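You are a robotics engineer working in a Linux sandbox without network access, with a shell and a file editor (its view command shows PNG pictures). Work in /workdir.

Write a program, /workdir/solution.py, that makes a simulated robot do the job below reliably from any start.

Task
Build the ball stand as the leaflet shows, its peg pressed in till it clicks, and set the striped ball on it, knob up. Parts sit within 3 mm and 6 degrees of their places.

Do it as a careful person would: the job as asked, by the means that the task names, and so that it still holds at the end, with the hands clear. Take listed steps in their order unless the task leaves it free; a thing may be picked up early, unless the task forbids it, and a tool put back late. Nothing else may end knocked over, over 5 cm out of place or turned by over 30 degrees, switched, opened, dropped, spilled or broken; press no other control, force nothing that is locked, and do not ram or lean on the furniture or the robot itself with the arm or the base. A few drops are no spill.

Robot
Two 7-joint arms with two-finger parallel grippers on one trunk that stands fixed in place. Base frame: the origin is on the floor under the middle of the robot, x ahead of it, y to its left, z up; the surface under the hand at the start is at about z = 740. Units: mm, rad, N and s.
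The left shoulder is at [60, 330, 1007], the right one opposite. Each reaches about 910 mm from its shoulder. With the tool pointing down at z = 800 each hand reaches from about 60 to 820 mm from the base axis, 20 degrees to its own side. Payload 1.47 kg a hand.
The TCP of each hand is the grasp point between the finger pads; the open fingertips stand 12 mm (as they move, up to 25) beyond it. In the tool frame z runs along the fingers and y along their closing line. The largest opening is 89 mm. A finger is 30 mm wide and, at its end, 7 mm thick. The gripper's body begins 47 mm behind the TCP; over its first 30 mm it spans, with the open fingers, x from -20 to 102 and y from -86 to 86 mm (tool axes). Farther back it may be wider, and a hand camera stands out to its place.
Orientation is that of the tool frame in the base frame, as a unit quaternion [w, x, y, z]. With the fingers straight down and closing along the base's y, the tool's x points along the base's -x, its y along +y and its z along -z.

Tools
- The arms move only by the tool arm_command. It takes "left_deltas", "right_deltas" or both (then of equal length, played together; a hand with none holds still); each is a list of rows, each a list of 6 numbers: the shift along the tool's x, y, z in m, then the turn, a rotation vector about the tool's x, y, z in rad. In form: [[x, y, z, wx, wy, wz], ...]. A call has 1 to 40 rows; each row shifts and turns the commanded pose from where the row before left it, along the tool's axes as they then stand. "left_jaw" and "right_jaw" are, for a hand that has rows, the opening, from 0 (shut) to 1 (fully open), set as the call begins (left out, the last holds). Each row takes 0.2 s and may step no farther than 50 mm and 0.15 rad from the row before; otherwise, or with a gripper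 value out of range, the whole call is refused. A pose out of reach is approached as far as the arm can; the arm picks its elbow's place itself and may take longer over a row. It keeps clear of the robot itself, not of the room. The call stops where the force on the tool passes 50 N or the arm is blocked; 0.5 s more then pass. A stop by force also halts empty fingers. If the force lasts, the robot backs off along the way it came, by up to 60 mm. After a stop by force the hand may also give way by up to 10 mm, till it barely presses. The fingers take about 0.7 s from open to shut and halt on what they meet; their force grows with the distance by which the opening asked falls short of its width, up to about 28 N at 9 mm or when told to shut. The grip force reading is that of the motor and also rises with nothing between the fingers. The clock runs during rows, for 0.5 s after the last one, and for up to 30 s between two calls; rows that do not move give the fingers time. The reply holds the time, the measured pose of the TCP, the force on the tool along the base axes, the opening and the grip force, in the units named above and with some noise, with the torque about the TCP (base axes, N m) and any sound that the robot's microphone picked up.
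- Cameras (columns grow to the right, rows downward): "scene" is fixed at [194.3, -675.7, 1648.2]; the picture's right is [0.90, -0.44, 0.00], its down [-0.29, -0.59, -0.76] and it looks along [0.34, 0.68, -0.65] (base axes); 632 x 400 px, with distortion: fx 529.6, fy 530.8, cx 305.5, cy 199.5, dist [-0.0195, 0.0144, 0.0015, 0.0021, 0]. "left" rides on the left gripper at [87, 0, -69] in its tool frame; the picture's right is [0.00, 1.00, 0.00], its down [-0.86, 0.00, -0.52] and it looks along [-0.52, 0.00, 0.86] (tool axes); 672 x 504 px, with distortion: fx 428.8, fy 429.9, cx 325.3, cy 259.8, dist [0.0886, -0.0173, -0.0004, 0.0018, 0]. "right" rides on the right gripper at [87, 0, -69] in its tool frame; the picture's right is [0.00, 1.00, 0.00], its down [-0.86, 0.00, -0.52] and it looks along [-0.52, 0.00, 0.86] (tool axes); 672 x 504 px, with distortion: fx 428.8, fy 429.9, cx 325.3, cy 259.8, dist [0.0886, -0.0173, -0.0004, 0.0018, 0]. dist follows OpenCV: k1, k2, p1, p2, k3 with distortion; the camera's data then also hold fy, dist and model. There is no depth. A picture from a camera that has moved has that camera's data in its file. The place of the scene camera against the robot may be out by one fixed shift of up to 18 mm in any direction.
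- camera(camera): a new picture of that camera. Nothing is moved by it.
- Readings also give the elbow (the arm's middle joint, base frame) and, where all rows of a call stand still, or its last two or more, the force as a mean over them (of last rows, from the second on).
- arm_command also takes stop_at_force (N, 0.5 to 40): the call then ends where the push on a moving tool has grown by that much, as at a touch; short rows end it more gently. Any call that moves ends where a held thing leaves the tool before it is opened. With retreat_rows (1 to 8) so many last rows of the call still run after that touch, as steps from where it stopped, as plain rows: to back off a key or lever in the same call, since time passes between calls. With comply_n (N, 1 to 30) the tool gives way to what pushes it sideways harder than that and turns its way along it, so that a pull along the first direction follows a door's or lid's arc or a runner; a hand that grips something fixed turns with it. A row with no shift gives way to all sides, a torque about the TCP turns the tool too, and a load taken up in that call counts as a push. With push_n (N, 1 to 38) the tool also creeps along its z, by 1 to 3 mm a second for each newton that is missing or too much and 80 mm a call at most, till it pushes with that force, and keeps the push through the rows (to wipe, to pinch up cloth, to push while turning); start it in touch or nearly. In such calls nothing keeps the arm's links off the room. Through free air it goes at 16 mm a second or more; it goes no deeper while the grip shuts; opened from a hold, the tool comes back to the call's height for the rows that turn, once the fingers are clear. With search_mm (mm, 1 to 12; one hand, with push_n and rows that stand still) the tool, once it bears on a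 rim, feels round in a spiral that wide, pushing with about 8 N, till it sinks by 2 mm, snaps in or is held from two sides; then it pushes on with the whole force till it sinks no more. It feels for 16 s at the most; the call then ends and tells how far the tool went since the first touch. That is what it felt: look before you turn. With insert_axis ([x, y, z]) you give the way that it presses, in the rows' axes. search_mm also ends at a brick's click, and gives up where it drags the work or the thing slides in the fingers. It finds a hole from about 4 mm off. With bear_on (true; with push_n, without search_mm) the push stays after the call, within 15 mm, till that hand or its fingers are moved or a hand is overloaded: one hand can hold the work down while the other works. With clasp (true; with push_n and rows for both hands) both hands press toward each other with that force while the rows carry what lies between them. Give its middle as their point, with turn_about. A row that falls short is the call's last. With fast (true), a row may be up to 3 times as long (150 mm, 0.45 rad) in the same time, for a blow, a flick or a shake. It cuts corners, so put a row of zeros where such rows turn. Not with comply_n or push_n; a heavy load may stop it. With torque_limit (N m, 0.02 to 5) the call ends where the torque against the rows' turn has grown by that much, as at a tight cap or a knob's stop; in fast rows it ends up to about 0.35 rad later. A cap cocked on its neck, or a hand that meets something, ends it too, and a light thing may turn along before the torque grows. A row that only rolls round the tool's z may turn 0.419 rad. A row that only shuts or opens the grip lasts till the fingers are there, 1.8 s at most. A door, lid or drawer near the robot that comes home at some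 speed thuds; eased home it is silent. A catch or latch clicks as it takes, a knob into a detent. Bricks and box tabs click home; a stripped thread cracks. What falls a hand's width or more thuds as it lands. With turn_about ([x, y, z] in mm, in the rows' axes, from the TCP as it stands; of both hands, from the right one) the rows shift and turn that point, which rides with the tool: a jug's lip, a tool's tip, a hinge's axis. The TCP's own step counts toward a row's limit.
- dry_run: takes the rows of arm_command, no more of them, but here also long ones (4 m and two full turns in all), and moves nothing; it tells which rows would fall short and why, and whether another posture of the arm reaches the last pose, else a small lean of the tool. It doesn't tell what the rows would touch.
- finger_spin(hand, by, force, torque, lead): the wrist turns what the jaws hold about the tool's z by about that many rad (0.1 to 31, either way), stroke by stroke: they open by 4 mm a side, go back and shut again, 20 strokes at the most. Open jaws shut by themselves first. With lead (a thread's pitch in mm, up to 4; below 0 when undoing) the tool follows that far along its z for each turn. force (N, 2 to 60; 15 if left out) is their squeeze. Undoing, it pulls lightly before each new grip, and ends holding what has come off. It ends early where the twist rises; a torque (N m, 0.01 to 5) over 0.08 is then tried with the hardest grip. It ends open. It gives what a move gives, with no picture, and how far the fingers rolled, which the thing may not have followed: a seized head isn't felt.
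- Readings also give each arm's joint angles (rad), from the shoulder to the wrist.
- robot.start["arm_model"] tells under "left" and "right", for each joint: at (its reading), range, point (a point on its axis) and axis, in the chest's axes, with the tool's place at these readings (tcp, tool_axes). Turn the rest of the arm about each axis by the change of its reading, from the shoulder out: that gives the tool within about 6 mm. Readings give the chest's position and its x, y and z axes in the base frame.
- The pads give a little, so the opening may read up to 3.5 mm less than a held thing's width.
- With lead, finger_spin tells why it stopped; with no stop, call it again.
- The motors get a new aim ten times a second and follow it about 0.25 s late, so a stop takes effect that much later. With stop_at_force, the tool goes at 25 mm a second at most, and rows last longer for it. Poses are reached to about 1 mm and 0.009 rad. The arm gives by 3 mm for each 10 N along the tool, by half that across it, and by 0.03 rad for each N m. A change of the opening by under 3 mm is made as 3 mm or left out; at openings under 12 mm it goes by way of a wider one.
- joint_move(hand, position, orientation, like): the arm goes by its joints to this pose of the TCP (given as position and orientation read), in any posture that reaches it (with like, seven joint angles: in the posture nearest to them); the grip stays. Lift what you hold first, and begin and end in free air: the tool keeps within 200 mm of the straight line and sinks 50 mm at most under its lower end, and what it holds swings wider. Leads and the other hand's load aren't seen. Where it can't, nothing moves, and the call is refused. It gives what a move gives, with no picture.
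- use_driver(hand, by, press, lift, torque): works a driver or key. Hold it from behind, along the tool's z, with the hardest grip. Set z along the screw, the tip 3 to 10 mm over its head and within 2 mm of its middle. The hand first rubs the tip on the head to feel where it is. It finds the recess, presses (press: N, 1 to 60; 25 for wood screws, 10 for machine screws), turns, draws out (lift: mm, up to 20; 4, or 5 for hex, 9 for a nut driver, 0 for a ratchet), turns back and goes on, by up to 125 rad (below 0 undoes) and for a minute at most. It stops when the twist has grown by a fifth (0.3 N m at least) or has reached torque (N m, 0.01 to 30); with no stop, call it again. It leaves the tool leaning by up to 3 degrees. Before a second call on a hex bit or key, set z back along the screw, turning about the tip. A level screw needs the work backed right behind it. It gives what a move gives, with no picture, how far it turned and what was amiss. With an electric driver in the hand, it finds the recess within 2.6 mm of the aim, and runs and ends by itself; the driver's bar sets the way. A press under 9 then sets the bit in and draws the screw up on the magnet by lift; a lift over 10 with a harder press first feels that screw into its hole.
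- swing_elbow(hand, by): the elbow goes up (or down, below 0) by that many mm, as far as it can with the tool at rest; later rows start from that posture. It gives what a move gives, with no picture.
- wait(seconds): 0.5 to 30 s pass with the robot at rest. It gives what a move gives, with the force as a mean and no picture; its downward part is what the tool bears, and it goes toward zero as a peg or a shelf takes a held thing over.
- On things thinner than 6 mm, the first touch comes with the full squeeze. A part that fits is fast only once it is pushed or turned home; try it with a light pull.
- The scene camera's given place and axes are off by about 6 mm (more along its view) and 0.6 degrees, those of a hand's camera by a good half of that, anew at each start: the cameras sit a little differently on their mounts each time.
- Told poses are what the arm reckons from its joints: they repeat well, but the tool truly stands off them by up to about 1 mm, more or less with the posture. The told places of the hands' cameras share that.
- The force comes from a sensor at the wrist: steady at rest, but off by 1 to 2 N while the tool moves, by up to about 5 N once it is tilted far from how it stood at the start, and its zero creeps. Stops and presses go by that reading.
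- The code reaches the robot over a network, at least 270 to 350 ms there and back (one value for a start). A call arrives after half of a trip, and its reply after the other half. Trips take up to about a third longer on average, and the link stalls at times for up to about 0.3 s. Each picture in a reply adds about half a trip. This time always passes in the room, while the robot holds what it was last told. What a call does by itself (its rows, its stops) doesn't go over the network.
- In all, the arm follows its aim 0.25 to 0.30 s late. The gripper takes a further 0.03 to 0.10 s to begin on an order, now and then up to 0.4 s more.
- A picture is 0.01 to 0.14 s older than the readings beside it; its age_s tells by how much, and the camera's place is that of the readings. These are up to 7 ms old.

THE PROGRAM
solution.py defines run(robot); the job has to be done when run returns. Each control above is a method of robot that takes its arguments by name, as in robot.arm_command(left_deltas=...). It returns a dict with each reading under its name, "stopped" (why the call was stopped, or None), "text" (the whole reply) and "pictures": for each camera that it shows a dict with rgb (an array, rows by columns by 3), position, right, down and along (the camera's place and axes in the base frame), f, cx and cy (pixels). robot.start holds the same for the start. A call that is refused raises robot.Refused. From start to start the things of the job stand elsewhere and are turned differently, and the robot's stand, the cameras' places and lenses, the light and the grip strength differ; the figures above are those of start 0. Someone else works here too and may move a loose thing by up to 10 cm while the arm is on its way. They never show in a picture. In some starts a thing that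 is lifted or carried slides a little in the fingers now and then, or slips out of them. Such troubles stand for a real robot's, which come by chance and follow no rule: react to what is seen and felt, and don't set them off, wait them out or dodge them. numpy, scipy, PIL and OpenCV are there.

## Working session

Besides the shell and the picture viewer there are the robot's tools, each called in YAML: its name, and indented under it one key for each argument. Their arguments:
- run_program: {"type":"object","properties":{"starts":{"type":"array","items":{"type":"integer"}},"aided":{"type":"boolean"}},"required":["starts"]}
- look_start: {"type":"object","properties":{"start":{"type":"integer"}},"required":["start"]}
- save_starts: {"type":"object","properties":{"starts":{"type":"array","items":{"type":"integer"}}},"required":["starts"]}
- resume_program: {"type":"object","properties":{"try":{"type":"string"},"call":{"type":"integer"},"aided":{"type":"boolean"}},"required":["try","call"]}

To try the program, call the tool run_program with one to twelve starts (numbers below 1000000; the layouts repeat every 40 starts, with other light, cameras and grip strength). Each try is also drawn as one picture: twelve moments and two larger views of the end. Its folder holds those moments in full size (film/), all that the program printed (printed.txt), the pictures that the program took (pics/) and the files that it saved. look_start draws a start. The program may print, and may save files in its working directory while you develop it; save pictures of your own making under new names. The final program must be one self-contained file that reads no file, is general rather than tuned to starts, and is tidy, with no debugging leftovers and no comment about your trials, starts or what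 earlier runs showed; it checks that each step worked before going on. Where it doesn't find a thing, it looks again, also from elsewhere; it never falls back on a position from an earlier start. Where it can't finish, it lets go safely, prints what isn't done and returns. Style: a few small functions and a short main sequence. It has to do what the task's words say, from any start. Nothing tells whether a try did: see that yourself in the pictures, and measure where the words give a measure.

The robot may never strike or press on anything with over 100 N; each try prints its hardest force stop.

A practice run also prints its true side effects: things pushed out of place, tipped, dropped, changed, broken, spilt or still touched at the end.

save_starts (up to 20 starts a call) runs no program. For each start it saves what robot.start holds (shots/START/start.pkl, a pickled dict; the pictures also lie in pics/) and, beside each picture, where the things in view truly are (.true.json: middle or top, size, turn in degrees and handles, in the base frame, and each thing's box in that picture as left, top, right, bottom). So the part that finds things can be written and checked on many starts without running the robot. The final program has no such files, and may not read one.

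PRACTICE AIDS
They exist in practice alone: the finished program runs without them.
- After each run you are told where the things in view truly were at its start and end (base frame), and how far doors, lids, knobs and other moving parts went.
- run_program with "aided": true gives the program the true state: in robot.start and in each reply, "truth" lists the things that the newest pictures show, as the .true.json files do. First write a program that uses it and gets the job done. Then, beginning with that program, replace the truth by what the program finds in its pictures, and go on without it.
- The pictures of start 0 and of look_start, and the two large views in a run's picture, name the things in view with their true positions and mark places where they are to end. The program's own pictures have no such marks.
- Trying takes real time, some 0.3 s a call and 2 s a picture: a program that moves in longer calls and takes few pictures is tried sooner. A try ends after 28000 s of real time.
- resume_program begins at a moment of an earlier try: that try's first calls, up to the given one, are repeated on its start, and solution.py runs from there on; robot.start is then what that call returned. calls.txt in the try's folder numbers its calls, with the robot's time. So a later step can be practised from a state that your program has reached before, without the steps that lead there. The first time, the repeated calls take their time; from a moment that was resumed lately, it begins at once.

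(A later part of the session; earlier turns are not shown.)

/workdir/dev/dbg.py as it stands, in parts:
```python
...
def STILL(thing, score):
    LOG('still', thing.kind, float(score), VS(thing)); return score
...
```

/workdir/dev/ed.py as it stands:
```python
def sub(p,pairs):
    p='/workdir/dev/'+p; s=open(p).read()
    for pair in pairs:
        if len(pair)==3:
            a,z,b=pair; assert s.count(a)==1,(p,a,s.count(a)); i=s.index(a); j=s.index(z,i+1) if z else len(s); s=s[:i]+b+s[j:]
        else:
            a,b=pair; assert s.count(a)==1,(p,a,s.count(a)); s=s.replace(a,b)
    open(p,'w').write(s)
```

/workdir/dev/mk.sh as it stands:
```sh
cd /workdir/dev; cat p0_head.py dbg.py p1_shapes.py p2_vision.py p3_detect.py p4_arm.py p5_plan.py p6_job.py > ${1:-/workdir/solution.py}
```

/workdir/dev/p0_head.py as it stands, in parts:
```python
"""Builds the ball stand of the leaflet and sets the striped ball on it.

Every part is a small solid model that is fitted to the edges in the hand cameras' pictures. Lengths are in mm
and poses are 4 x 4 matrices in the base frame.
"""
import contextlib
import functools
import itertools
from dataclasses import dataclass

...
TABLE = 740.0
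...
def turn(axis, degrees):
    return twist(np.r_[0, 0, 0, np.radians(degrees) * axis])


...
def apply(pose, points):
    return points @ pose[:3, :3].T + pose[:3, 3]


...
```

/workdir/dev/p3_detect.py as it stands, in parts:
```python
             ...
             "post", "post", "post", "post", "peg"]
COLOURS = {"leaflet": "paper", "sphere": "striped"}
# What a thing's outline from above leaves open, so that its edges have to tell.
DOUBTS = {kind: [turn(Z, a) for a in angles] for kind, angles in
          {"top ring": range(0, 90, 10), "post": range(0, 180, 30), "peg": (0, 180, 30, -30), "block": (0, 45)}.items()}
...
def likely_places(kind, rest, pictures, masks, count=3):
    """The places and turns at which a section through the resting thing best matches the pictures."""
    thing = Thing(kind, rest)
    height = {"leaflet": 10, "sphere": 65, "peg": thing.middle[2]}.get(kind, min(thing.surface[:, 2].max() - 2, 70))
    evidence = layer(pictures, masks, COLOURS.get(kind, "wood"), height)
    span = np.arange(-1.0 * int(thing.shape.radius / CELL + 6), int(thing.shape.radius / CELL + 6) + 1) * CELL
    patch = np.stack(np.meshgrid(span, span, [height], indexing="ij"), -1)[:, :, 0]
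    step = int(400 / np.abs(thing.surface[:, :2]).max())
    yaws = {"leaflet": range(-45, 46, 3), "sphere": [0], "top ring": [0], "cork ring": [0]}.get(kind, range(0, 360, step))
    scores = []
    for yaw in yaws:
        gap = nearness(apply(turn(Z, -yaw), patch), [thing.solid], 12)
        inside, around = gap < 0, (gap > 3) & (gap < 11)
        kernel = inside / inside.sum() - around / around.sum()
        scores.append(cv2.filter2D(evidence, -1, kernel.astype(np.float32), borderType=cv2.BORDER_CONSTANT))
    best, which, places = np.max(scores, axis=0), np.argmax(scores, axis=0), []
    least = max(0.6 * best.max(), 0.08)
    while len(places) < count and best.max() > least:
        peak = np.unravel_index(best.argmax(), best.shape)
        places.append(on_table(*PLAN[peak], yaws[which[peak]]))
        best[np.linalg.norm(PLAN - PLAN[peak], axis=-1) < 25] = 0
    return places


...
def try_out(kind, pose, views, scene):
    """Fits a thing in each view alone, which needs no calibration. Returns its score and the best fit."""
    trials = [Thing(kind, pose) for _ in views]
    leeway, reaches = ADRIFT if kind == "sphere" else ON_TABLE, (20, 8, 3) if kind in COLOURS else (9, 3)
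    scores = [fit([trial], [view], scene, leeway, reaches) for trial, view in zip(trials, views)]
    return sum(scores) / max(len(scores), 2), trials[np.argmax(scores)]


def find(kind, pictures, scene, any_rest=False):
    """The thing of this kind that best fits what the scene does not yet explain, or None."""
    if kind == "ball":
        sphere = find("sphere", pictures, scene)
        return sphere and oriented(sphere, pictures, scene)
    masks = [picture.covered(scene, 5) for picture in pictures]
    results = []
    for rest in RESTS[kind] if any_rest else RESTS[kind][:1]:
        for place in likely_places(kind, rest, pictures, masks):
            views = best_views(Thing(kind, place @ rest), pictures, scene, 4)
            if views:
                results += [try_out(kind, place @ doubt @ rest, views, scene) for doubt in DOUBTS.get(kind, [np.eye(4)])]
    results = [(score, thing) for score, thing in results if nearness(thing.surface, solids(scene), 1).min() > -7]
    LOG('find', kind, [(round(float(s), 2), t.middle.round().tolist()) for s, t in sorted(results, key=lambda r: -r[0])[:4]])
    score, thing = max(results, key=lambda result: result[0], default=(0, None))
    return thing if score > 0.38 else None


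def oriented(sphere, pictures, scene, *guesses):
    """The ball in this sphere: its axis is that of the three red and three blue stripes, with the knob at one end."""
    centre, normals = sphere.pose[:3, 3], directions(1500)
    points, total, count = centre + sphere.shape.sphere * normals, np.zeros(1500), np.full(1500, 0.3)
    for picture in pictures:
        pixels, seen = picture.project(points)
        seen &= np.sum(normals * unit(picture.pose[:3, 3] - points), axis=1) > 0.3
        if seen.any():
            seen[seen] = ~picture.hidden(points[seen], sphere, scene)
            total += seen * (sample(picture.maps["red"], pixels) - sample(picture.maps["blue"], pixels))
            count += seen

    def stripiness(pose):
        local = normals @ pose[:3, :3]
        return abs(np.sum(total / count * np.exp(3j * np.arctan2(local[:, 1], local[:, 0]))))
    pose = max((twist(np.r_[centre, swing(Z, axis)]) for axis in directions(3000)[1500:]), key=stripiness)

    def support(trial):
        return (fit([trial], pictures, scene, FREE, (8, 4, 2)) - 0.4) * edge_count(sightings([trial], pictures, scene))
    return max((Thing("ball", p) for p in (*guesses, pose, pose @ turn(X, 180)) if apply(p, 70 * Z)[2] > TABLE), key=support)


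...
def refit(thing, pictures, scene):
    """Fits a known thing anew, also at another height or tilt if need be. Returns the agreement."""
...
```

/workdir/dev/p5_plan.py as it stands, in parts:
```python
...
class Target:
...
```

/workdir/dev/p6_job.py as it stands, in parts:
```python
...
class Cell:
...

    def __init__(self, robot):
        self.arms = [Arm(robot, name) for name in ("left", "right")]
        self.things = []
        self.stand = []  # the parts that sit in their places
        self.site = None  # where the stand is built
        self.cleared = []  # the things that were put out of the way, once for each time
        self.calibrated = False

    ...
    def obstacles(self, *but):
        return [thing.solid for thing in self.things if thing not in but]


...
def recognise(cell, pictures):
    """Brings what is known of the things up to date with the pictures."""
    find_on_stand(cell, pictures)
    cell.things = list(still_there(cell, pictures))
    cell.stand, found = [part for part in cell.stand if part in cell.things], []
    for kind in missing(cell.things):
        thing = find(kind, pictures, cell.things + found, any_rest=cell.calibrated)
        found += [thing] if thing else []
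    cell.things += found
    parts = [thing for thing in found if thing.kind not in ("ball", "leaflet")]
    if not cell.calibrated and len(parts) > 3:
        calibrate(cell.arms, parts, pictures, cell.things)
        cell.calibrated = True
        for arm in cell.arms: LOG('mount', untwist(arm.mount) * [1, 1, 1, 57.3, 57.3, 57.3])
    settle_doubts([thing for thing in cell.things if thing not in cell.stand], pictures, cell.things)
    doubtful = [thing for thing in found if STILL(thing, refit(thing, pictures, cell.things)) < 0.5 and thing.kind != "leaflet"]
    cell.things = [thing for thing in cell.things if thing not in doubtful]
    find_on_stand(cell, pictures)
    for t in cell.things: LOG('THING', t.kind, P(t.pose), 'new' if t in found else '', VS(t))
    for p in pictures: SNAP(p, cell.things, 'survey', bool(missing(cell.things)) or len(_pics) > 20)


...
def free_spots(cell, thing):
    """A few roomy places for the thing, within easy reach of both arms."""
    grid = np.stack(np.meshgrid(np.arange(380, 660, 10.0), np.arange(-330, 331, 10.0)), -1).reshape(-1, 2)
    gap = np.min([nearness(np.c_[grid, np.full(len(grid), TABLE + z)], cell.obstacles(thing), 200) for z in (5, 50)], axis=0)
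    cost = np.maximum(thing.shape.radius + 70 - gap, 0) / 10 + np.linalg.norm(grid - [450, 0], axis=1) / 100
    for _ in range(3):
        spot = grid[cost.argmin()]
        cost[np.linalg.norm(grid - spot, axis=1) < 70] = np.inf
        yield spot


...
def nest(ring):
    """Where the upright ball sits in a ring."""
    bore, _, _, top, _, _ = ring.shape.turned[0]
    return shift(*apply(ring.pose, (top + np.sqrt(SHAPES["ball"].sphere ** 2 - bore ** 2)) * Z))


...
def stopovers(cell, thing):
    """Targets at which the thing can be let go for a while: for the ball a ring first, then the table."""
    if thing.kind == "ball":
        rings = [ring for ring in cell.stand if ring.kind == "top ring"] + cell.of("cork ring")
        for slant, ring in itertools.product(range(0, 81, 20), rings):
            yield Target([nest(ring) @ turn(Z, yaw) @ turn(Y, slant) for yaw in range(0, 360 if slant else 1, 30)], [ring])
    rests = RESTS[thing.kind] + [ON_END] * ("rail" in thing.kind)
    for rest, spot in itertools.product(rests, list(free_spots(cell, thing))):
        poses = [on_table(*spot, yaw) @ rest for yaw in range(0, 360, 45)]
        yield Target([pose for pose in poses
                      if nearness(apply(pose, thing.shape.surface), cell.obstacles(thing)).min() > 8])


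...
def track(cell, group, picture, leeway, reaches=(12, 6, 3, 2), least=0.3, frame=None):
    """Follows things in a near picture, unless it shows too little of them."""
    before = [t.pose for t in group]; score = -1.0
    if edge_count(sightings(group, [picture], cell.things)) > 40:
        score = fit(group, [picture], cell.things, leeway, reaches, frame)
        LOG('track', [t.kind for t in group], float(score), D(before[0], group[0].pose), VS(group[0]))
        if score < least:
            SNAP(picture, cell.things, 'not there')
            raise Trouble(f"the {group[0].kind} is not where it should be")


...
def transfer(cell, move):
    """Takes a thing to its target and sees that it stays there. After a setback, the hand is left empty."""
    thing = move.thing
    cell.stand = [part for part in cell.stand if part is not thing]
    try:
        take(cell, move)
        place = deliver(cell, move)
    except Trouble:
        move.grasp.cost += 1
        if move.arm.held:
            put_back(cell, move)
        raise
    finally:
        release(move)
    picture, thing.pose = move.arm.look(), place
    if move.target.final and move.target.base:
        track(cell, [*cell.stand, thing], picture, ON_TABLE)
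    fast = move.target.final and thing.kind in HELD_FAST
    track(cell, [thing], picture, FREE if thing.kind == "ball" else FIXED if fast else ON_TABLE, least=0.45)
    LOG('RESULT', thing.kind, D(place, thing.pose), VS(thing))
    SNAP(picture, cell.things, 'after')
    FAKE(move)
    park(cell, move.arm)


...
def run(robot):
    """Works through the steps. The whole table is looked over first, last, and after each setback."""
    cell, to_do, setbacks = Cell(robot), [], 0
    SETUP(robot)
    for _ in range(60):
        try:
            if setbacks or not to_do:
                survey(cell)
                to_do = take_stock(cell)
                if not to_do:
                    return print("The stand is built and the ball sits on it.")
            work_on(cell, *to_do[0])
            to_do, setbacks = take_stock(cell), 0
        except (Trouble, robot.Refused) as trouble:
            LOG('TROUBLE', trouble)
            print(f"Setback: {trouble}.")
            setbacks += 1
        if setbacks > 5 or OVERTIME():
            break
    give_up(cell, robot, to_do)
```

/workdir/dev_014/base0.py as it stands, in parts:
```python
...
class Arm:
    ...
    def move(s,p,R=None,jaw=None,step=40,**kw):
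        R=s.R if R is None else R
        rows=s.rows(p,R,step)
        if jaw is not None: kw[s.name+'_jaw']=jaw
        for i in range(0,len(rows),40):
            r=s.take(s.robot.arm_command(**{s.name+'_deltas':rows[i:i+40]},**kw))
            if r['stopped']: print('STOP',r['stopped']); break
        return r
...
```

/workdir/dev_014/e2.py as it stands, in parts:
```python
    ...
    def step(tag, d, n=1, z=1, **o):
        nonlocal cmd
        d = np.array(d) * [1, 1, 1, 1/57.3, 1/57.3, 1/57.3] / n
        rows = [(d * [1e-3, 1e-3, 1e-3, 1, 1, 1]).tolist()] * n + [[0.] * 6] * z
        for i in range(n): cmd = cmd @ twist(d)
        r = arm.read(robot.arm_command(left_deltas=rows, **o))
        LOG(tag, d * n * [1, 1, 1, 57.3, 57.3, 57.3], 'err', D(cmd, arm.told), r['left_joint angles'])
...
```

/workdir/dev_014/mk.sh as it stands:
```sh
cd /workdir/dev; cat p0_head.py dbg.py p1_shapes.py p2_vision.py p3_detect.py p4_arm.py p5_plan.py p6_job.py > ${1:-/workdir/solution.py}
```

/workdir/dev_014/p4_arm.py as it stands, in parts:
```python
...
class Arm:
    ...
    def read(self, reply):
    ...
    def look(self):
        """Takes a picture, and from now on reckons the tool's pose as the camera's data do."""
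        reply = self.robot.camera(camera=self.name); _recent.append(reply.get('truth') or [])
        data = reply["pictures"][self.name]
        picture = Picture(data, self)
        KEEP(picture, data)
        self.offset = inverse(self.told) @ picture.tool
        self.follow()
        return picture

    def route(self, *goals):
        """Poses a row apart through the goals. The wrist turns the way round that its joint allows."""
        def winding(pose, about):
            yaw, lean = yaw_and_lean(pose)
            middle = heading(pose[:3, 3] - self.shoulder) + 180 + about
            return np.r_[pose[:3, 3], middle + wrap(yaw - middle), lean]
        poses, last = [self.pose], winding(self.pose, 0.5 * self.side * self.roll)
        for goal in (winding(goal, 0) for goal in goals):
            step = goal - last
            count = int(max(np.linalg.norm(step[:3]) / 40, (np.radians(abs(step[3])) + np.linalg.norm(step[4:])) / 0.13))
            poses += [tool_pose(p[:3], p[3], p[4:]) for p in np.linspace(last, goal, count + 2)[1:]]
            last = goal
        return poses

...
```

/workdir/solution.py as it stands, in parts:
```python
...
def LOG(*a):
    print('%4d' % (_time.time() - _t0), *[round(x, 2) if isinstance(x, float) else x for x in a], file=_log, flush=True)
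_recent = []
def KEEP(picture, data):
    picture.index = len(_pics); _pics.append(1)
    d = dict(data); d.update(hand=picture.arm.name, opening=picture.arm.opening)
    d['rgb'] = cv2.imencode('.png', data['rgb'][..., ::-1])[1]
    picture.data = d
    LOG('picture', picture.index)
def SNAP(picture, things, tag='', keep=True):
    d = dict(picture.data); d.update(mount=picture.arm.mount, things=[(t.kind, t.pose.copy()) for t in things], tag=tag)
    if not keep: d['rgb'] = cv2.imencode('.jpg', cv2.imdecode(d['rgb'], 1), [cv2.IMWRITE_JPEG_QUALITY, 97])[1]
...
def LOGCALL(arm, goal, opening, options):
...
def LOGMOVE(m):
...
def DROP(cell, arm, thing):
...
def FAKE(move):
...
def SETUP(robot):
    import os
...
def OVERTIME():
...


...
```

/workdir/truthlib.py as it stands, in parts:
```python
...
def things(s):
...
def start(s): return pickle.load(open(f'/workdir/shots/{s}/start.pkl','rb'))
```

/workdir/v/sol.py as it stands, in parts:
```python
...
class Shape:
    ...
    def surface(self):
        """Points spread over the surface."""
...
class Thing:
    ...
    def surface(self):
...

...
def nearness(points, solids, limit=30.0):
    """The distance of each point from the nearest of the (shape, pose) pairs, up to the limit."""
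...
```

```bash
cd /workdir/dev; python - <<'E'
from ed import sub
sub('p6_job.py',[('''    except Trouble:
        move.grasp.cost += 1''','''    except (Trouble, move.arm.robot.Refused):
        move.grasp.cost += 1'''),
('''    except Trouble:
        cell.things.remove(move.thing)''','''    except Trouble:
        cell.things.remove(move.thing)'''),
])
E
cat > strip.py <<'E'
import re,sys
src=''.join(open('/workdir/dev/'+p).read() for p in 'p0_head.py p1_shapes.py p2_vision.py p3_detect.py p4_arm.py p5_plan.py p6_job.py'.split())
H=r'(LOG|SNAP|KEEP|LOGCALL|LOGMOVE|DROP|FAKE|SETUP)\('
out=[]
for l in src.split('\n'):
    if re.match(r'\s*'+H,l) or re.match(r'\s*(for|if) .*: '+H,l) or re.match(r'\s*COST\[0\]',l) or 'score = -1.0' in l: continue
    l=l.replace("; _recent.append(reply.get('truth') or [])",'').replace(' or OVERTIME()','')
    m=re.search(r'STILL\(thing, ',l)
    if m:
        d,i=1,m.end()
        while d: d+={'(':1,')':-1}.get(l[i],0); i+=1
        l=l[:m.start()]+l[m.end():i-1]+l[i:]
    out.append(l)
text='\n'.join(out)
text=re.sub(r'\n+(# -{20,})',r'\n\n\n\1',text)
open(sys.argv[1] if len(sys.argv)>1 else '/workdir/solution.py','w').write(text)
import ast,builtins
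tree=ast.parse(text)
for i,l in enumerate(text.split('\n'),1):
    if len(l)>120: print('long',i,len(l),l.strip()[:60])
names=[n for n in ast.walk(tree) if isinstance(n,ast.Name)]
defined={n.id for n in names if isinstance(n.ctx,ast.Store)}|{n.name for n in ast.walk(tree) if isinstance(n,(ast.FunctionDef,ast.ClassDef))}|{a.arg for a in ast.walk(tree) if isinstance(a,ast.arg)}|{(a.asname or a.name) for a in ast.walk(tree) if isinstance(a,ast.alias)}|{h.name for h in ast.walk(tree) if isinstance(h,ast.ExceptHandler)}
used={n.id for n in names if isinstance(n.ctx,ast.Load)}|{n.attr for n in ast.walk(tree) if isinstance(n,ast.Attribute) and isinstance(n.ctx,ast.Load)}
print('undefined',{n.id for n in names if isinstance(n.ctx,ast.Load)}-defined-set(dir(builtins)))
print('unused',defined-used-{'_',None,'run','__init__'}, {n.attr for n in ast.walk(tree) if isinstance(n,ast.Attribute) and isinstance(n.ctx,ast.Store)}-used)
for f in ast.walk(tree):
    if isinstance(f,ast.FunctionDef):
        st={n.id for n in ast.walk(f) if isinstance(n,ast.Name) and isinstance(n.ctx,ast.Store)}|{a.arg for a in f.args.args}
        ld={n.id for n in ast.walk(f) if isinstance(n,ast.Name) and isinstance(n.ctx,ast.Load)}
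        if st-ld-{'_','self'}: print('unused in',f.name,st-ld-{'_'})
        if f.end_lineno-f.lineno>24: print('big',f.name,f.end_lineno-f.lineno)
print(len(text.split('\n')),'lines')
E
python strip.py /workdir/v/final.py
```

```text
long 568 122 yaws = {"leaflet": range(-45, 46, 3), "sphere": [0], "top ri
long 610 121 results += [try_out(kind, place @ doubt @ rest, views, scene
long 635 125 return max((Thing("ball", p) for p in (*guesses, pose, pose 
long 724 121 count = int(max(np.linalg.norm(step[:3]) / 40, (np.radians(a
long 1072 125 gap = np.min([nearness(np.c_[grid, np.full(len(grid), TABLE 
long 1149 123 yield Target([nest(ring) @ turn(Z, yaw) @ turn(Y, slant) for
undefined set()
unused set() set()
big calibrate 27
big moves 25
1435 lines
```

```bash
cd /workdir/dev; python - <<'E'
from ed import sub
sub('p0_head.py',[('"""Builds the ball stand','import contextlib','''"""Builds the ball stand of the leaflet and sets the striped ball on it.

Every part is a small solid model that is fitted to the edges in the hand cameras' pictures. From the fitted parts
the program tells which of the leaflet's steps is next, picks an arm and a grasp that are clear of everything else,
and fits the part by sight and touch. After a setback it looks the table over again and goes on from what it finds.

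Lengths are in mm and poses are 4 x 4 matrices in the base frame. The main sequence, run(), is at the end.
"""
''')])
sub('p3_detect.py',[
('''    step = int(400 / np.abs(thing.surface[:, :2]).max())
    yaws = {"leaflet": range(-45, 46, 3), "sphere": [0], "top ring": [0], "cork ring": [0]}.get(kind, range(0, 360, step))
''','''    yaws = YAWS.get(kind, range(0, 360, int(400 / np.abs(thing.surface[:, :2]).max())))
'''),
('''COLOURS = {"leaflet": "paper", "sphere": "striped"}
''','''COLOURS = {"leaflet": "paper", "sphere": "striped"}
YAWS = {"leaflet": range(-45, 46, 3), "sphere": [0], "top ring": [0], "cork ring": [0]}
'''),
('''            if views:
                results += [try_out(kind, place @ doubt @ rest, views, scene) for doubt in DOUBTS.get(kind, [np.eye(4)])]
''','''            for doubt in DOUBTS.get(kind, [np.eye(4)]) if views else []:
                results.append(try_out(kind, place @ doubt @ rest, views, scene))
'''),
('''    return max((Thing("ball", p) for p in (*guesses, pose, pose @ turn(X, 180)) if apply(p, 70 * Z)[2] > TABLE), key=support)
''','''    trials = [Thing("ball", trial) for trial in (*guesses, pose, pose @ turn(X, 180))]
    return max((trial for trial in trials if apply(trial.pose, 70 * Z)[2] > TABLE), key=support)
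'''),
])
sub('p4_arm.py',[
('''            count = int(max(np.linalg.norm(step[:3]) / 40, (np.radians(abs(step[3])) + np.linalg.norm(step[4:])) / 0.13))
''','''            turning = np.radians(abs(step[3])) + np.linalg.norm(step[4:])
            count = int(max(np.linalg.norm(step[:3]) / 40, turning / 0.13))
'''),
])
sub('p6_job.py',[
('''    gap = np.min([nearness(np.c_[grid, np.full(len(grid), TABLE + z)], cell.obstacles(thing), 200) for z in (5, 50)], axis=0)
''','''    levels = np.array([np.c_[grid, np.full(len(grid), TABLE + height)] for height in (5, 50)])
    gap = nearness(levels, cell.obstacles(thing), 200).min(axis=0)
'''),
('''            yield Target([nest(ring) @ turn(Z, yaw) @ turn(Y, slant) for yaw in range(0, 360 if slant else 1, 30)], [ring])
''','''            yaws = range(0, 360, 30) if slant else [0]
            yield Target([nest(ring) @ turn(Z, yaw) @ turn(Y, slant) for yaw in yaws], [ring])
'''),
('''                if not to_do:
                    return print("The stand is built and the ball sits on it.")
''','''            if not to_do:
                print("The stand is built and the ball sits on it.")
                return
'''),
('''    doubtful = [thing for thing in found if STILL(thing, refit(thing, pictures, cell.things)) < 0.5 and thing.kind != "leaflet"]
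    cell.things = [thing for thing in cell.things if thing not in doubtful]
''','''    for thing in found:
        if STILL(thing, refit(thing, pictures, cell.things)) < 0.5 and thing.kind != "leaflet":
            cell.things.remove(thing)
'''),
])
E
python strip.py /workdir/v/final.py; sed -n '/^# -* the job/,$p' /workdir/v/final.py
```

```text
undefined set()
unused set() set()
big calibrate 27
big moves 25
1444 lines
# ---------------------------------------------------------------- the job

def advance(cell, kind, target):
    """Makes one move that brings a part of this kind nearer to its target."""
    move, (ball,) = plan(cell, kind, target), cell.of("ball")
    if not move:
        if tilt(ball.pose) > 100:
            swing_knob(cell, ball)
        raise Trouble(f"no grasp brings the {kind} to its place as things lie")
    try:
        transfer(cell, move)
    except Trouble:
        cell.things.remove(move.thing)  # it has to be found anew
        raise
    if move.thing.kind != kind or move.thing.kind == "post" and not move.target.final:
        cell.cleared.append(move.thing)


def work_on(cell, kind, place, base):
    """Takes the next action toward one of the leaflet's steps; the lower rail is laid out before all others."""
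    (lower,), (peg,) = cell.of("lower rail"), cell.of("peg")
    astray = cell.site is None or np.linalg.norm(lower.pose[:2, 3] - cell.site) > 25
    if not cell.stand or kind == "cross rail" and astray:
        cell.site = next(free_spots(cell, lower))
        advance(cell, "lower rail", Target([on_table(*cell.site, yaw) for yaw in (45, -45)], final=True))
    elif kind == "peg" and sits(peg, raised(place, PEG_TRAVEL), PEG_TRAVEL, 15):
        press_peg(cell, peg, base[0])
    else:
        advance(cell, kind, Target([raised(place, PEG_TRAVEL * (kind == "peg"))], base, ENTRY[kind], final=True))


def give_up(cell, robot, to_do):
    with contextlib.suppress(Trouble, robot.Refused):
        for arm in cell.arms:
            park(cell, arm)
    print("Not done:", ", ".join(kind for kind, _, _ in to_do) or "the check of all the steps")


def run(robot):
    """Works through the steps. The whole table is looked over first, last, and after each setback."""
    cell, to_do, setbacks = Cell(robot), [], 0
    for _ in range(60):
        try:
            if setbacks or not to_do:
                survey(cell)
                to_do = take_stock(cell)
            if not to_do:
                print("The stand is built and the ball sits on it.")
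                return
            work_on(cell, *to_do[0])
            to_do, setbacks = take_stock(cell), 0
        except (Trouble, robot.Refused) as trouble:
            print(f"Setback: {trouble}.")
            setbacks += 1
        if setbacks > 5:
            break
    give_up(cell, robot, to_do)
```

```bash
cd /workdir/dev; sed -i 's/if setbacks > 5 or OVERTIME/if setbacks > 8 or OVERTIME/' p6_job.py; sh mk.sh; python sim.py 34 13 2>&1 | tail -3
```

```text
    points, tangents, inset = thing.shape.outline(apply(inverse(thing.pose), picture.pose[:3, 3]))
                                                                             ^^^^^^^^^^^^
AttributeError: 'NoneType' object has no attribute 'pose'
```

run_program:
  starts: [85,41,44,46,47,48,50,51,73,74,63,77]
  aided: true

```text
start 85: the program ran to its end; ended at 1320 s after 570 calls; force stops 0; side effects: none; picture: runs/018_start85/film.png
truly, at the start (base frame, mm): lower rail middle [549.0, 93.0, 752.0], turned 135.0 degrees; cross rail middle [458.0, 280.0, 752.0], turned 48.0 degrees; slotted post middle [644.0, 181.0, 782.0], turned -25.0 degrees; slotted post middle [530.0, 380.0, 782.0], turned -72.0 degrees; slotted post middle [552.0, 216.0, 782.0], turned -84.0 degrees; slotted post middle [675.0, 227.0, 782.0], turned 37.0 degrees; top ring middle [765.0, -82.0, 745.0], turned -39.0 degrees; striped ball middle [383.0, -25.0, 801.0], turned -71.0 degrees; locking peg middle [642.0, 116.0, 748.0], turned 126.0 degrees; peg block middle [525.0, -55.0, 752.0], turned -90.0 degrees; cork ring middle [575.0, -215.0, 747.0], turned -90.0 degrees
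truly, at the end (base frame, mm): lower rail middle [396.0, -224.0, 752.0], turned 45.0 degrees; cross rail middle [396.0, -223.0, 752.0], turned -45.0 degrees; slotted post middle [435.0, -261.0, 782.0], turned -45.0 degrees; slotted post middle [358.0, -262.0, 782.0], turned -135.0 degrees; slotted post middle [434.0, -185.0, 782.0], turned -135.0 degrees; slotted post middle [358.0, -185.0, 782.0], turned -45.0 degrees; top ring middle [397.0, -223.0, 819.0], turned -135.0 degrees; striped ball middle [397.0, -223.0, 869.0], turned -86.0 degrees; cork ring middle [575.0, -215.0, 747.0], turned -90.0 degrees
Setback: test: forget the cross rail.
Setback: the peg is not where it should be.
Setback: the peg slipped out of the fingers.
Setback: the peg is not where it should be.
Setback: test: forget the post.
Setback: test: forget the top ring.
Setback: test: forget the ball.
The stand is built and the ball sits on it.

start 41: the program ran to its end; ended at 739 s after 338 calls; force stops 0; side effects: none; picture: runs/018_start41/film.png
truly, at the start (base frame, mm): lower rail middle [498.0, -101.0, 752.0], turned -79.0 degrees; cross rail middle [514.0, 159.0, 752.0], turned 43.0 degrees; slotted post middle [643.0, 142.0, 782.0], turned 17.0 degrees; slotted post middle [747.0, 172.0, 782.0], turned -118.0 degrees; slotted post middle [616.0, 98.0, 782.0], turned -55.0 degrees; slotted post middle [588.0, 296.0, 782.0], turned -33.0 degrees; top ring middle [837.0, -160.0, 745.0], turned -119.0 degrees; striped ball middle [684.0, -5.0, 801.0], turned 112.0 degrees; locking peg middle [701.0, 146.0, 748.0], turned 72.0 degrees; peg block middle [575.0, -105.0, 752.0], turned -90.0 degrees; cork ring middle [625.0, -265.0, 747.0], turned -90.0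 degrees
truly, at the end (base frame, mm): lower rail middle [403.0, -41.0, 752.0], turned -45.0 degrees; cross rail middle [403.0, -41.0, 752.0], turned 45.0 degrees; slotted post middle [441.0, -3.0, 782.0], turned 45.0 degrees; slotted post middle [442.0, -79.0, 782.0], turned 136.0 degrees; top ring middle [404.0, -41.0, 819.0], turned -135.0 degrees; cork ring middle [625.0, -265.0, 747.0], turned -90.0 degrees
The stand is built and the ball sits on it.

start 44: the program ran to its end; ended at 985 s after 434 calls; force stops 0; side effects: none; picture: runs/018_start44/film.png
truly, at the start (base frame, mm): lower rail middle [475.0, -119.0, 752.0], turned -121.0 degrees; cross rail middle [565.0, 233.0, 752.0], turned 92.0 degrees; slotted post middle [612.0, 119.0, 782.0], turned 22.0 degrees; slotted post middle [617.0, 199.0, 782.0], turned -80.0 degrees; slotted post middle [672.0, 133.0, 782.0], turned -87.0 degrees; slotted post middle [567.0, 103.0, 782.0], turned -6.0 degrees; top ring middle [643.0, -21.0, 745.0], turned 90.0 degrees; striped ball middle [745.0, -230.0, 801.0], turned -23.0 degrees; locking peg middle [640.0, -162.0, 748.0], turned 70.0 degrees; peg block middle [575.0, -205.0, 752.0], turned -90.0 degrees; cork ring middle [625.0, -365.0, 747.0], turned -90.0 degrees
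truly, at the end (base frame, mm): lower rail middle [443.0, -22.0, 752.0], turned -7.0 degrees; cross rail middle [443.0, -22.0, 752.0], turned 83.0 degrees; slotted post middle [496.0, -29.0, 782.0], turned -7.0 degrees; slotted post middle [449.0, 31.0, 782.0], turned -97.0 degrees; top ring middle [443.0, -23.0, 819.0], turned 83.0 degrees; striped ball middle [443.0, -23.0, 869.0], turned -85.0 degrees; locking peg middle [443.0, -22.0, 762.0], turned -125.0 degrees; cork ring middle [625.0, -365.0, 747.0], turned -90.0 degrees; peg block middle [575.0, -205.0, 752.0], turned -90.0 degrees
Setback: the lower rail is not where it should be.
Setback: the lower rail slipped out of the fingers.
Setback: the peg is not where it should be.
The stand is built and the ball sits on it.

start 46: the program ran to its end; ended at 780 s after 353 calls; force stops 0; side effects: none; picture: runs/018_start46/film.png
truly, at the start (base frame, mm): lower rail middle [437.0, 23.0, 752.0], turned 171.0 degrees; cross rail middle [602.0, 322.0, 752.0], turned -152.0 degrees; slotted post middle [593.0, 190.0, 782.0], turned -19.0 degrees; slotted post middle [451.0, 253.0, 782.0], turned -116.0 degrees; slotted post middle [514.0, 112.0, 782.0], turned -59.0 degrees; slotted post middle [771.0, 121.0, 782.0], turned 5.0 degrees; top ring middle [632.0, 85.0, 745.0], turned 87.0 degrees; striped ball middle [662.0, -124.0, 801.0], turned 155.0 degrees; locking peg middle [479.0, -261.0, 748.0], turned -4.0 degrees; peg block middle [525.0, -155.0, 752.0], turned -90.0 degrees; cork ring middle [575.0, -315.0, 747.0], turned -90.0 degrees
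truly, at the end (base frame, mm): lower rail middle [412.0, -10.0, 752.0], turned 137.0 degrees; cross rail middle [412.0, -10.0, 752.0], turned 46.0 degrees; slotted post middle [451.0, -47.0, 782.0], turned -43.0 degrees; slotted post middle [449.0, 29.0, 782.0], turned -134.0 degrees; slotted post middle [373.0, 27.0, 782.0], turned -43.0 degrees; slotted post middle [374.0, -49.0, 782.0], turned -134.0 degrees; top ring middle [412.0, -11.0, 819.0], turned 46.0 degrees; striped ball middle [412.0, -10.0, 869.0], turned 65.0 degrees; cork ring middle [575.0, -315.0, 747.0], turned -90.0 degrees; peg block middle [525.0, -155.0, 752.0], turned -90.0 degrees
Setback: the lower rail slipped out of the fingers.
The stand is built and the ball sits on it.

start 47: the program ran to its end; ended at 1039 s after 487 calls; force stops 0; side effects: none; picture: runs/018_start47/film.png
truly, at the start (base frame, mm): lower rail middle [603.0, 57.0, 752.0], turned -10.0 degrees; cross rail middle [470.0, 363.0, 752.0], turned 40.0 degrees; slotted post middle [545.0, 182.0, 782.0], turned -30.0 degrees; slotted post middle [573.0, 353.0, 782.0], turned -108.0 degrees; slotted post middle [559.0, 224.0, 782.0], turned -71.0 degrees; slotted post middle [626.0, 271.0, 782.0], turned -28.0 degrees; top ring middle [737.0, -161.0, 745.0], turned 108.0 degrees; striped ball middle [449.0, 80.0, 801.0], turned -103.0 degrees; locking peg middle [594.0, 123.0, 748.0], turned -163.0 degrees; peg block middle [525.0, -55.0, 752.0], turned -90.0 degrees; cork ring middle [575.0, -215.0, 747.0], turned -90.0 degrees
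truly, at the end (base frame, mm): lower rail middle [383.0, -172.0, 752.0], turned -136.0 degrees; cross rail middle [384.0, -172.0, 752.0], turned -45.0 degrees; slotted post middle [345.0, -210.0, 782.0], turned -136.0 degrees; slotted post middle [421.0, -211.0, 782.0], turned 135.0 degrees; slotted post middle [422.0, -134.0, 782.0], turned -136.0 degrees; top ring middle [384.0, -171.0, 819.0], turned 134.0 degrees; striped ball middle [384.0, -171.0, 869.0], turned -117.0 degrees; cork ring middle [575.0, -215.0, 747.0], turned -90.0 degrees
Setback: the top ring slipped out of the fingers.
Setback: the top ring slipped out of the fingers.
The stand is built and the ball sits on it.

start 48: the program ran to its end; ended at 726 s after 336 calls; force stops 0; side effects: none; picture: runs/018_start48/film.png
truly, at the start (base frame, mm): lower rail middle [650.0, 97.0, 752.0], turned -103.0 degrees; cross rail middle [488.0, 60.0, 752.0], turned -68.0 degrees; slotted post middle [571.0, 155.0, 782.0], turned -21.0 degrees; slotted post middle [543.0, 239.0, 782.0], turned -116.0 degrees; slotted post middle [636.0, 209.0, 782.0], turned -71.0 degrees; slotted post middle [530.0, 369.0, 782.0], turned -8.0 degrees; top ring middle [717.0, -127.0, 745.0], turned -99.0 degrees; striped ball middle [575.0, -215.0, 809.0], turned -90.0 degrees; locking peg middle [427.0, -223.0, 748.0], turned 78.0 degrees; peg block middle [525.0, -55.0, 752.0], turned -90.0 degrees; cork ring middle [575.0, -215.0, 747.0], turned -90.0 degrees
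truly, at the end (base frame, mm): lower rail middle [383.0, 259.0, 752.0], turned 45.0 degrees; cross rail middle [383.0, 259.0, 752.0], turned -45.0 degrees; slotted post middle [422.0, 221.0, 782.0], turned -45.0 degrees; slotted post middle [421.0, 297.0, 782.0], turned 45.0 degrees; slotted post middle [345.0, 298.0, 782.0], turned -45.0 degrees; top ring middle [383.0, 260.0, 819.0], turned -45.0 degrees; striped ball middle [383.0, 260.0, 869.0], turned -120.0 degrees; cork ring middle [575.0, -215.0, 747.0], turned -90.0 degrees
The stand is built and the ball sits on it.

start 50: the program ran to its end; ended at 2818 s after 1384 calls; force stops 0; side effects: none; picture: runs/018_start50/film.png
truly, at the start (base frame, mm): lower rail middle [520.0, 206.0, 752.0], turned -28.0 degrees; cross rail middle [548.0, 69.0, 752.0], turned -83.0 degrees; slotted post middle [717.0, 172.0, 782.0], turned 15.0 degrees; slotted post middle [504.0, 306.0, 782.0], turned -81.0 degrees; slotted post middle [629.0, 124.0, 782.0], turned -120.0 degrees; slotted post middle [678.0, 257.0, 782.0], turned 3.0 degrees; top ring middle [802.0, -61.0, 745.0], turned -1.0 degrees; striped ball middle [707.0, -135.0, 801.0], turned -162.0 degrees; locking peg middle [466.0, -8.0, 748.0], turned -6.0 degrees; peg block middle [575.0, -105.0, 752.0], turned -90.0 degrees; cork ring middle [625.0, -265.0, 747.0], turned -90.0 degrees
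truly, at the end (base frame, mm): lower rail middle [381.0, 132.0, 752.0], turned 45.0 degrees; cross rail middle [381.0, 132.0, 752.0], turned -45.0 degrees; slotted post middle [717.0, 172.0, 782.0], turned 15.0 degrees; slotted post middle [504.0, 306.0, 782.0], turned -81.0 degrees; slotted post middle [629.0, 124.0, 782.0], turned -120.0 degrees; slotted post middle [678.0, 257.0, 782.0], turned 3.0 degrees; top ring middle [802.0, -61.0, 745.0], turned -1.0 degrees; striped ball middle [707.0, -135.0, 801.0], turned -162.0 degrees; locking peg middle [452.0, -20.0, 748.0], turned -89.0 degrees; cork ring middle [625.0, -265.0, 747.0], turned -90.0 degrees
Not done: peg, post, post, post, post, top ring, ball

start 51: the program ran to its end; ended at 1327 s after 600 calls; force stops 0; side effects: none; picture: runs/018_start51/film.png
truly, at the start (base frame, mm): lower rail middle [548.0, 120.0, 752.0], turned -165.0 degrees; cross rail middle [607.0, -9.0, 752.0], turned 15.0 degrees; slotted post middle [570.0, 48.0, 782.0], turned 3.0 degrees; slotted post middle [450.0, 263.0, 782.0], turned -122.0 degrees; slotted post middle [668.0, 70.0, 782.0], turned -82.0 degrees; slotted post middle [676.0, 232.0, 782.0], turned -18.0 degrees; top ring middle [711.0, -161.0, 745.0], turned -63.0 degrees; striped ball middle [628.0, -359.0, 809.0], turned -103.0 degrees; locking peg middle [435.0, -167.0, 748.0], turned 22.0 degrees; peg block middle [525.0, -155.0, 752.0], turned -90.0 degrees; cork ring middle [628.0, -359.0, 747.0], turned -103.0 degrees; leaflet middle [867.0, 202.0, 873.0], turned -90.0 degrees
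truly, at the end (base frame, mm): lower rail middle [391.0, 29.0, 752.0], turned 136.0 degrees; cross rail middle [391.0, 29.0, 752.0], turned -134.0 degrees; slotted post middle [353.0, -9.0, 782.0], turned 46.0 degrees; slotted post middle [430.0, -9.0, 782.0], turned -44.0 degrees; slotted post middle [353.0, 67.0, 782.0], turned -44.0 degrees; top ring middle [392.0, 30.0, 819.0], turned -135.0 degrees; striped ball middle [392.0, 30.0, 869.0], turned -44.0 degrees; cork ring middle [628.0, -359.0, 747.0], turned -103.0 degrees; peg block middle [525.0, -155.0, 752.0], turned -90.0 degrees
Setback: the peg is not where it should be.
The stand is built and the ball sits on it.

start 73: the program ran to its end; ended at 845 s after 389 calls; force stops 0; side effects: none; picture: runs/018_start73/film.png
truly, at the start (base frame, mm): lower rail middle [653.0, 64.0, 752.0], turned -43.0 degrees; cross rail middle [476.0, 103.0, 752.0], turned -57.0 degrees; slotted post middle [627.0, 157.0, 782.0], turned -26.0 degrees; slotted post middle [489.0, 286.0, 782.0], turned -100.0 degrees; slotted post middle [682.0, 205.0, 782.0], turned -84.0 degrees; slotted post middle [639.0, 347.0, 782.0], turned 26.0 degrees; top ring middle [784.0, -108.0, 745.0], turned 21.0 degrees; striped ball middle [737.0, -297.0, 781.0], turned 104.0 degrees; locking peg middle [506.0, -86.0, 748.0], turned -27.0 degrees; peg block middle [575.0, -105.0, 752.0], turned -90.0 degrees; cork ring middle [625.0, -265.0, 747.0], turned -90.0 degrees
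truly, at the end (base frame, mm): lower rail middle [382.0, -190.0, 752.0], turned -135.0 degrees; cross rail middle [382.0, -190.0, 752.0], turned -46.0 degrees; slotted post middle [420.0, -229.0, 782.0], turned 134.0 degrees; slotted post middle [420.0, -151.0, 782.0], turned -135.0 degrees; slotted post middle [344.0, -227.0, 782.0], turned -135.0 degrees; top ring middle [382.0, -190.0, 819.0], turned -45.0 degrees
Setback: the peg is not where it should be.
The stand is built and the ball sits on it.

start 74: the program ran to its end; ended at 683 s after 326 calls; force stops 0; side effects: none; picture: runs/018_start74/film.png
truly, at the start (base frame, mm): lower rail middle [633.0, -176.0, 752.0], turned -90.0 degrees; cross rail middle [738.0, -42.0, 752.0], turned -24.0 degrees; slotted post middle [645.0, 49.0, 782.0], turned -27.0 degrees; slotted post middle [631.0, 124.0, 782.0], turned -59.0 degrees; slotted post middle [698.0, 118.0, 782.0], turned -122.0 degrees; slotted post middle [712.0, 231.0, 782.0], turned 9.0 degrees; top ring middle [483.0, 29.0, 745.0], turned -37.0 degrees; striped ball middle [580.0, -121.0, 785.0], turned -153.0 degrees; locking peg middle [480.0, -229.0, 748.0], turned 152.0 degrees; peg block middle [575.0, -205.0, 752.0], turned -90.0 degrees; cork ring middle [625.0, -365.0, 747.0], turned -90.0 degrees
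truly, at the end (base frame, mm): lower rail middle [381.0, 219.0, 752.0], turned -45.0 degrees; cross rail middle [381.0, 219.0, 752.0], turned 46.0 degrees; slotted post middle [419.0, 258.0, 782.0], turned 46.0 degrees; slotted post middle [419.0, 182.0, 782.0], turned 136.0 degrees; slotted post middle [342.0, 257.0, 782.0], turned -44.0 degrees; top ring middle [381.0, 219.0, 819.0], turned 46.0 degrees; striped ball middle [381.0, 219.0, 869.0], turned -31.0 degrees; cork ring middle [625.0, -366.0, 747.0], turned -90.0 degrees; peg block middle [575.0, -205.0, 752.0], turned -90.0 degrees
The stand is built and the ball sits on it.

start 63: the program ran to its end; ended at 841 s after 390 calls; force stops 0; side effects: none; picture: runs/018_start63/film.png
truly, at the start (base frame, mm): lower rail middle [532.0, 63.0, 752.0], turned -6.0 degrees; cross rail middle [745.0, 270.0, 752.0], turned 106.0 degrees; slotted post middle [512.0, 234.0, 782.0], turned -23.0 degrees; slotted post middle [687.0, 322.0, 782.0], turned -90.0 degrees; slotted post middle [683.0, 179.0, 782.0], turned -71.0 degrees; slotted post middle [674.0, 243.0, 782.0], turned 3.0 degrees; top ring middle [700.0, -135.0, 745.0], turned -96.0 degrees; striped ball middle [736.0, -146.0, 811.0], turned -110.0 degrees; locking peg middle [579.0, -12.0, 748.0], turned 5.0 degrees; peg block middle [525.0, -105.0, 752.0], turned -90.0 degrees; cork ring middle [575.0, -265.0, 747.0], turned -90.0 degrees
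truly, at the end (base frame, mm): lower rail middle [413.0, 37.0, 752.0], turned 45.0 degrees; cross rail middle [413.0, 38.0, 752.0], turned 135.0 degrees; slotted post middle [451.0, 76.0, 782.0], turned 45.0 degrees; slotted post middle [451.0, 0.0, 782.0], turned -45.0 degrees; slotted post middle [374.0, 76.0, 782.0], turned -45.0 degrees; top ring middle [413.0, 38.0, 819.0], turned -45.0 degrees; striped ball middle [413.0, 38.0, 869.0], turned -148.0 degrees
Setback: the peg is not where it should be.
The stand is built and the ball sits on it.

start 77: the program ran to its end; ended at 779 s after 369 calls; force stops 0; side effects: none; picture: runs/018_start77/film.png
truly, at the start (base frame, mm): lower rail middle [447.0, 87.0, 752.0], turned -141.0 degrees; cross rail middle [576.0, 80.0, 752.0], turned 98.0 degrees; slotted post middle [471.0, 238.0, 782.0], turned -12.0 degrees; slotted post middle [546.0, 287.0, 782.0], turned -100.0 degrees; slotted post middle [589.0, 221.0, 782.0], turned -98.0 degrees; slotted post middle [629.0, 242.0, 782.0], turned 21.0 degrees; top ring middle [706.0, -169.0, 745.0], turned -49.0 degrees; striped ball middle [653.0, -155.0, 811.0], turned 164.0 degrees; locking peg middle [660.0, 16.0, 748.0], turned -178.0 degrees; peg block middle [525.0, -105.0, 752.0], turned -90.0 degrees; cork ring middle [575.0, -265.0, 747.0], turned -90.0 degrees
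truly, at the end (base frame, mm): lower rail middle [412.0, 40.0, 752.0], turned -136.0 degrees; cross rail middle [412.0, 40.0, 752.0], turned 134.0 degrees; slotted post middle [449.0, 1.0, 782.0], turned 134.0 degrees; slotted post middle [374.0, 78.0, 782.0], turned -45.0 degrees; top ring middle [412.0, 40.0, 819.0], turned -46.0 degrees; striped ball middle [412.0, 40.0, 869.0], turned -166.0 degrees; cork ring middle [575.0, -265.0, 747.0], turned -90.0 degrees
Setback: the cross rail is not where it should be.
The stand is built and the ball sits on it.
```

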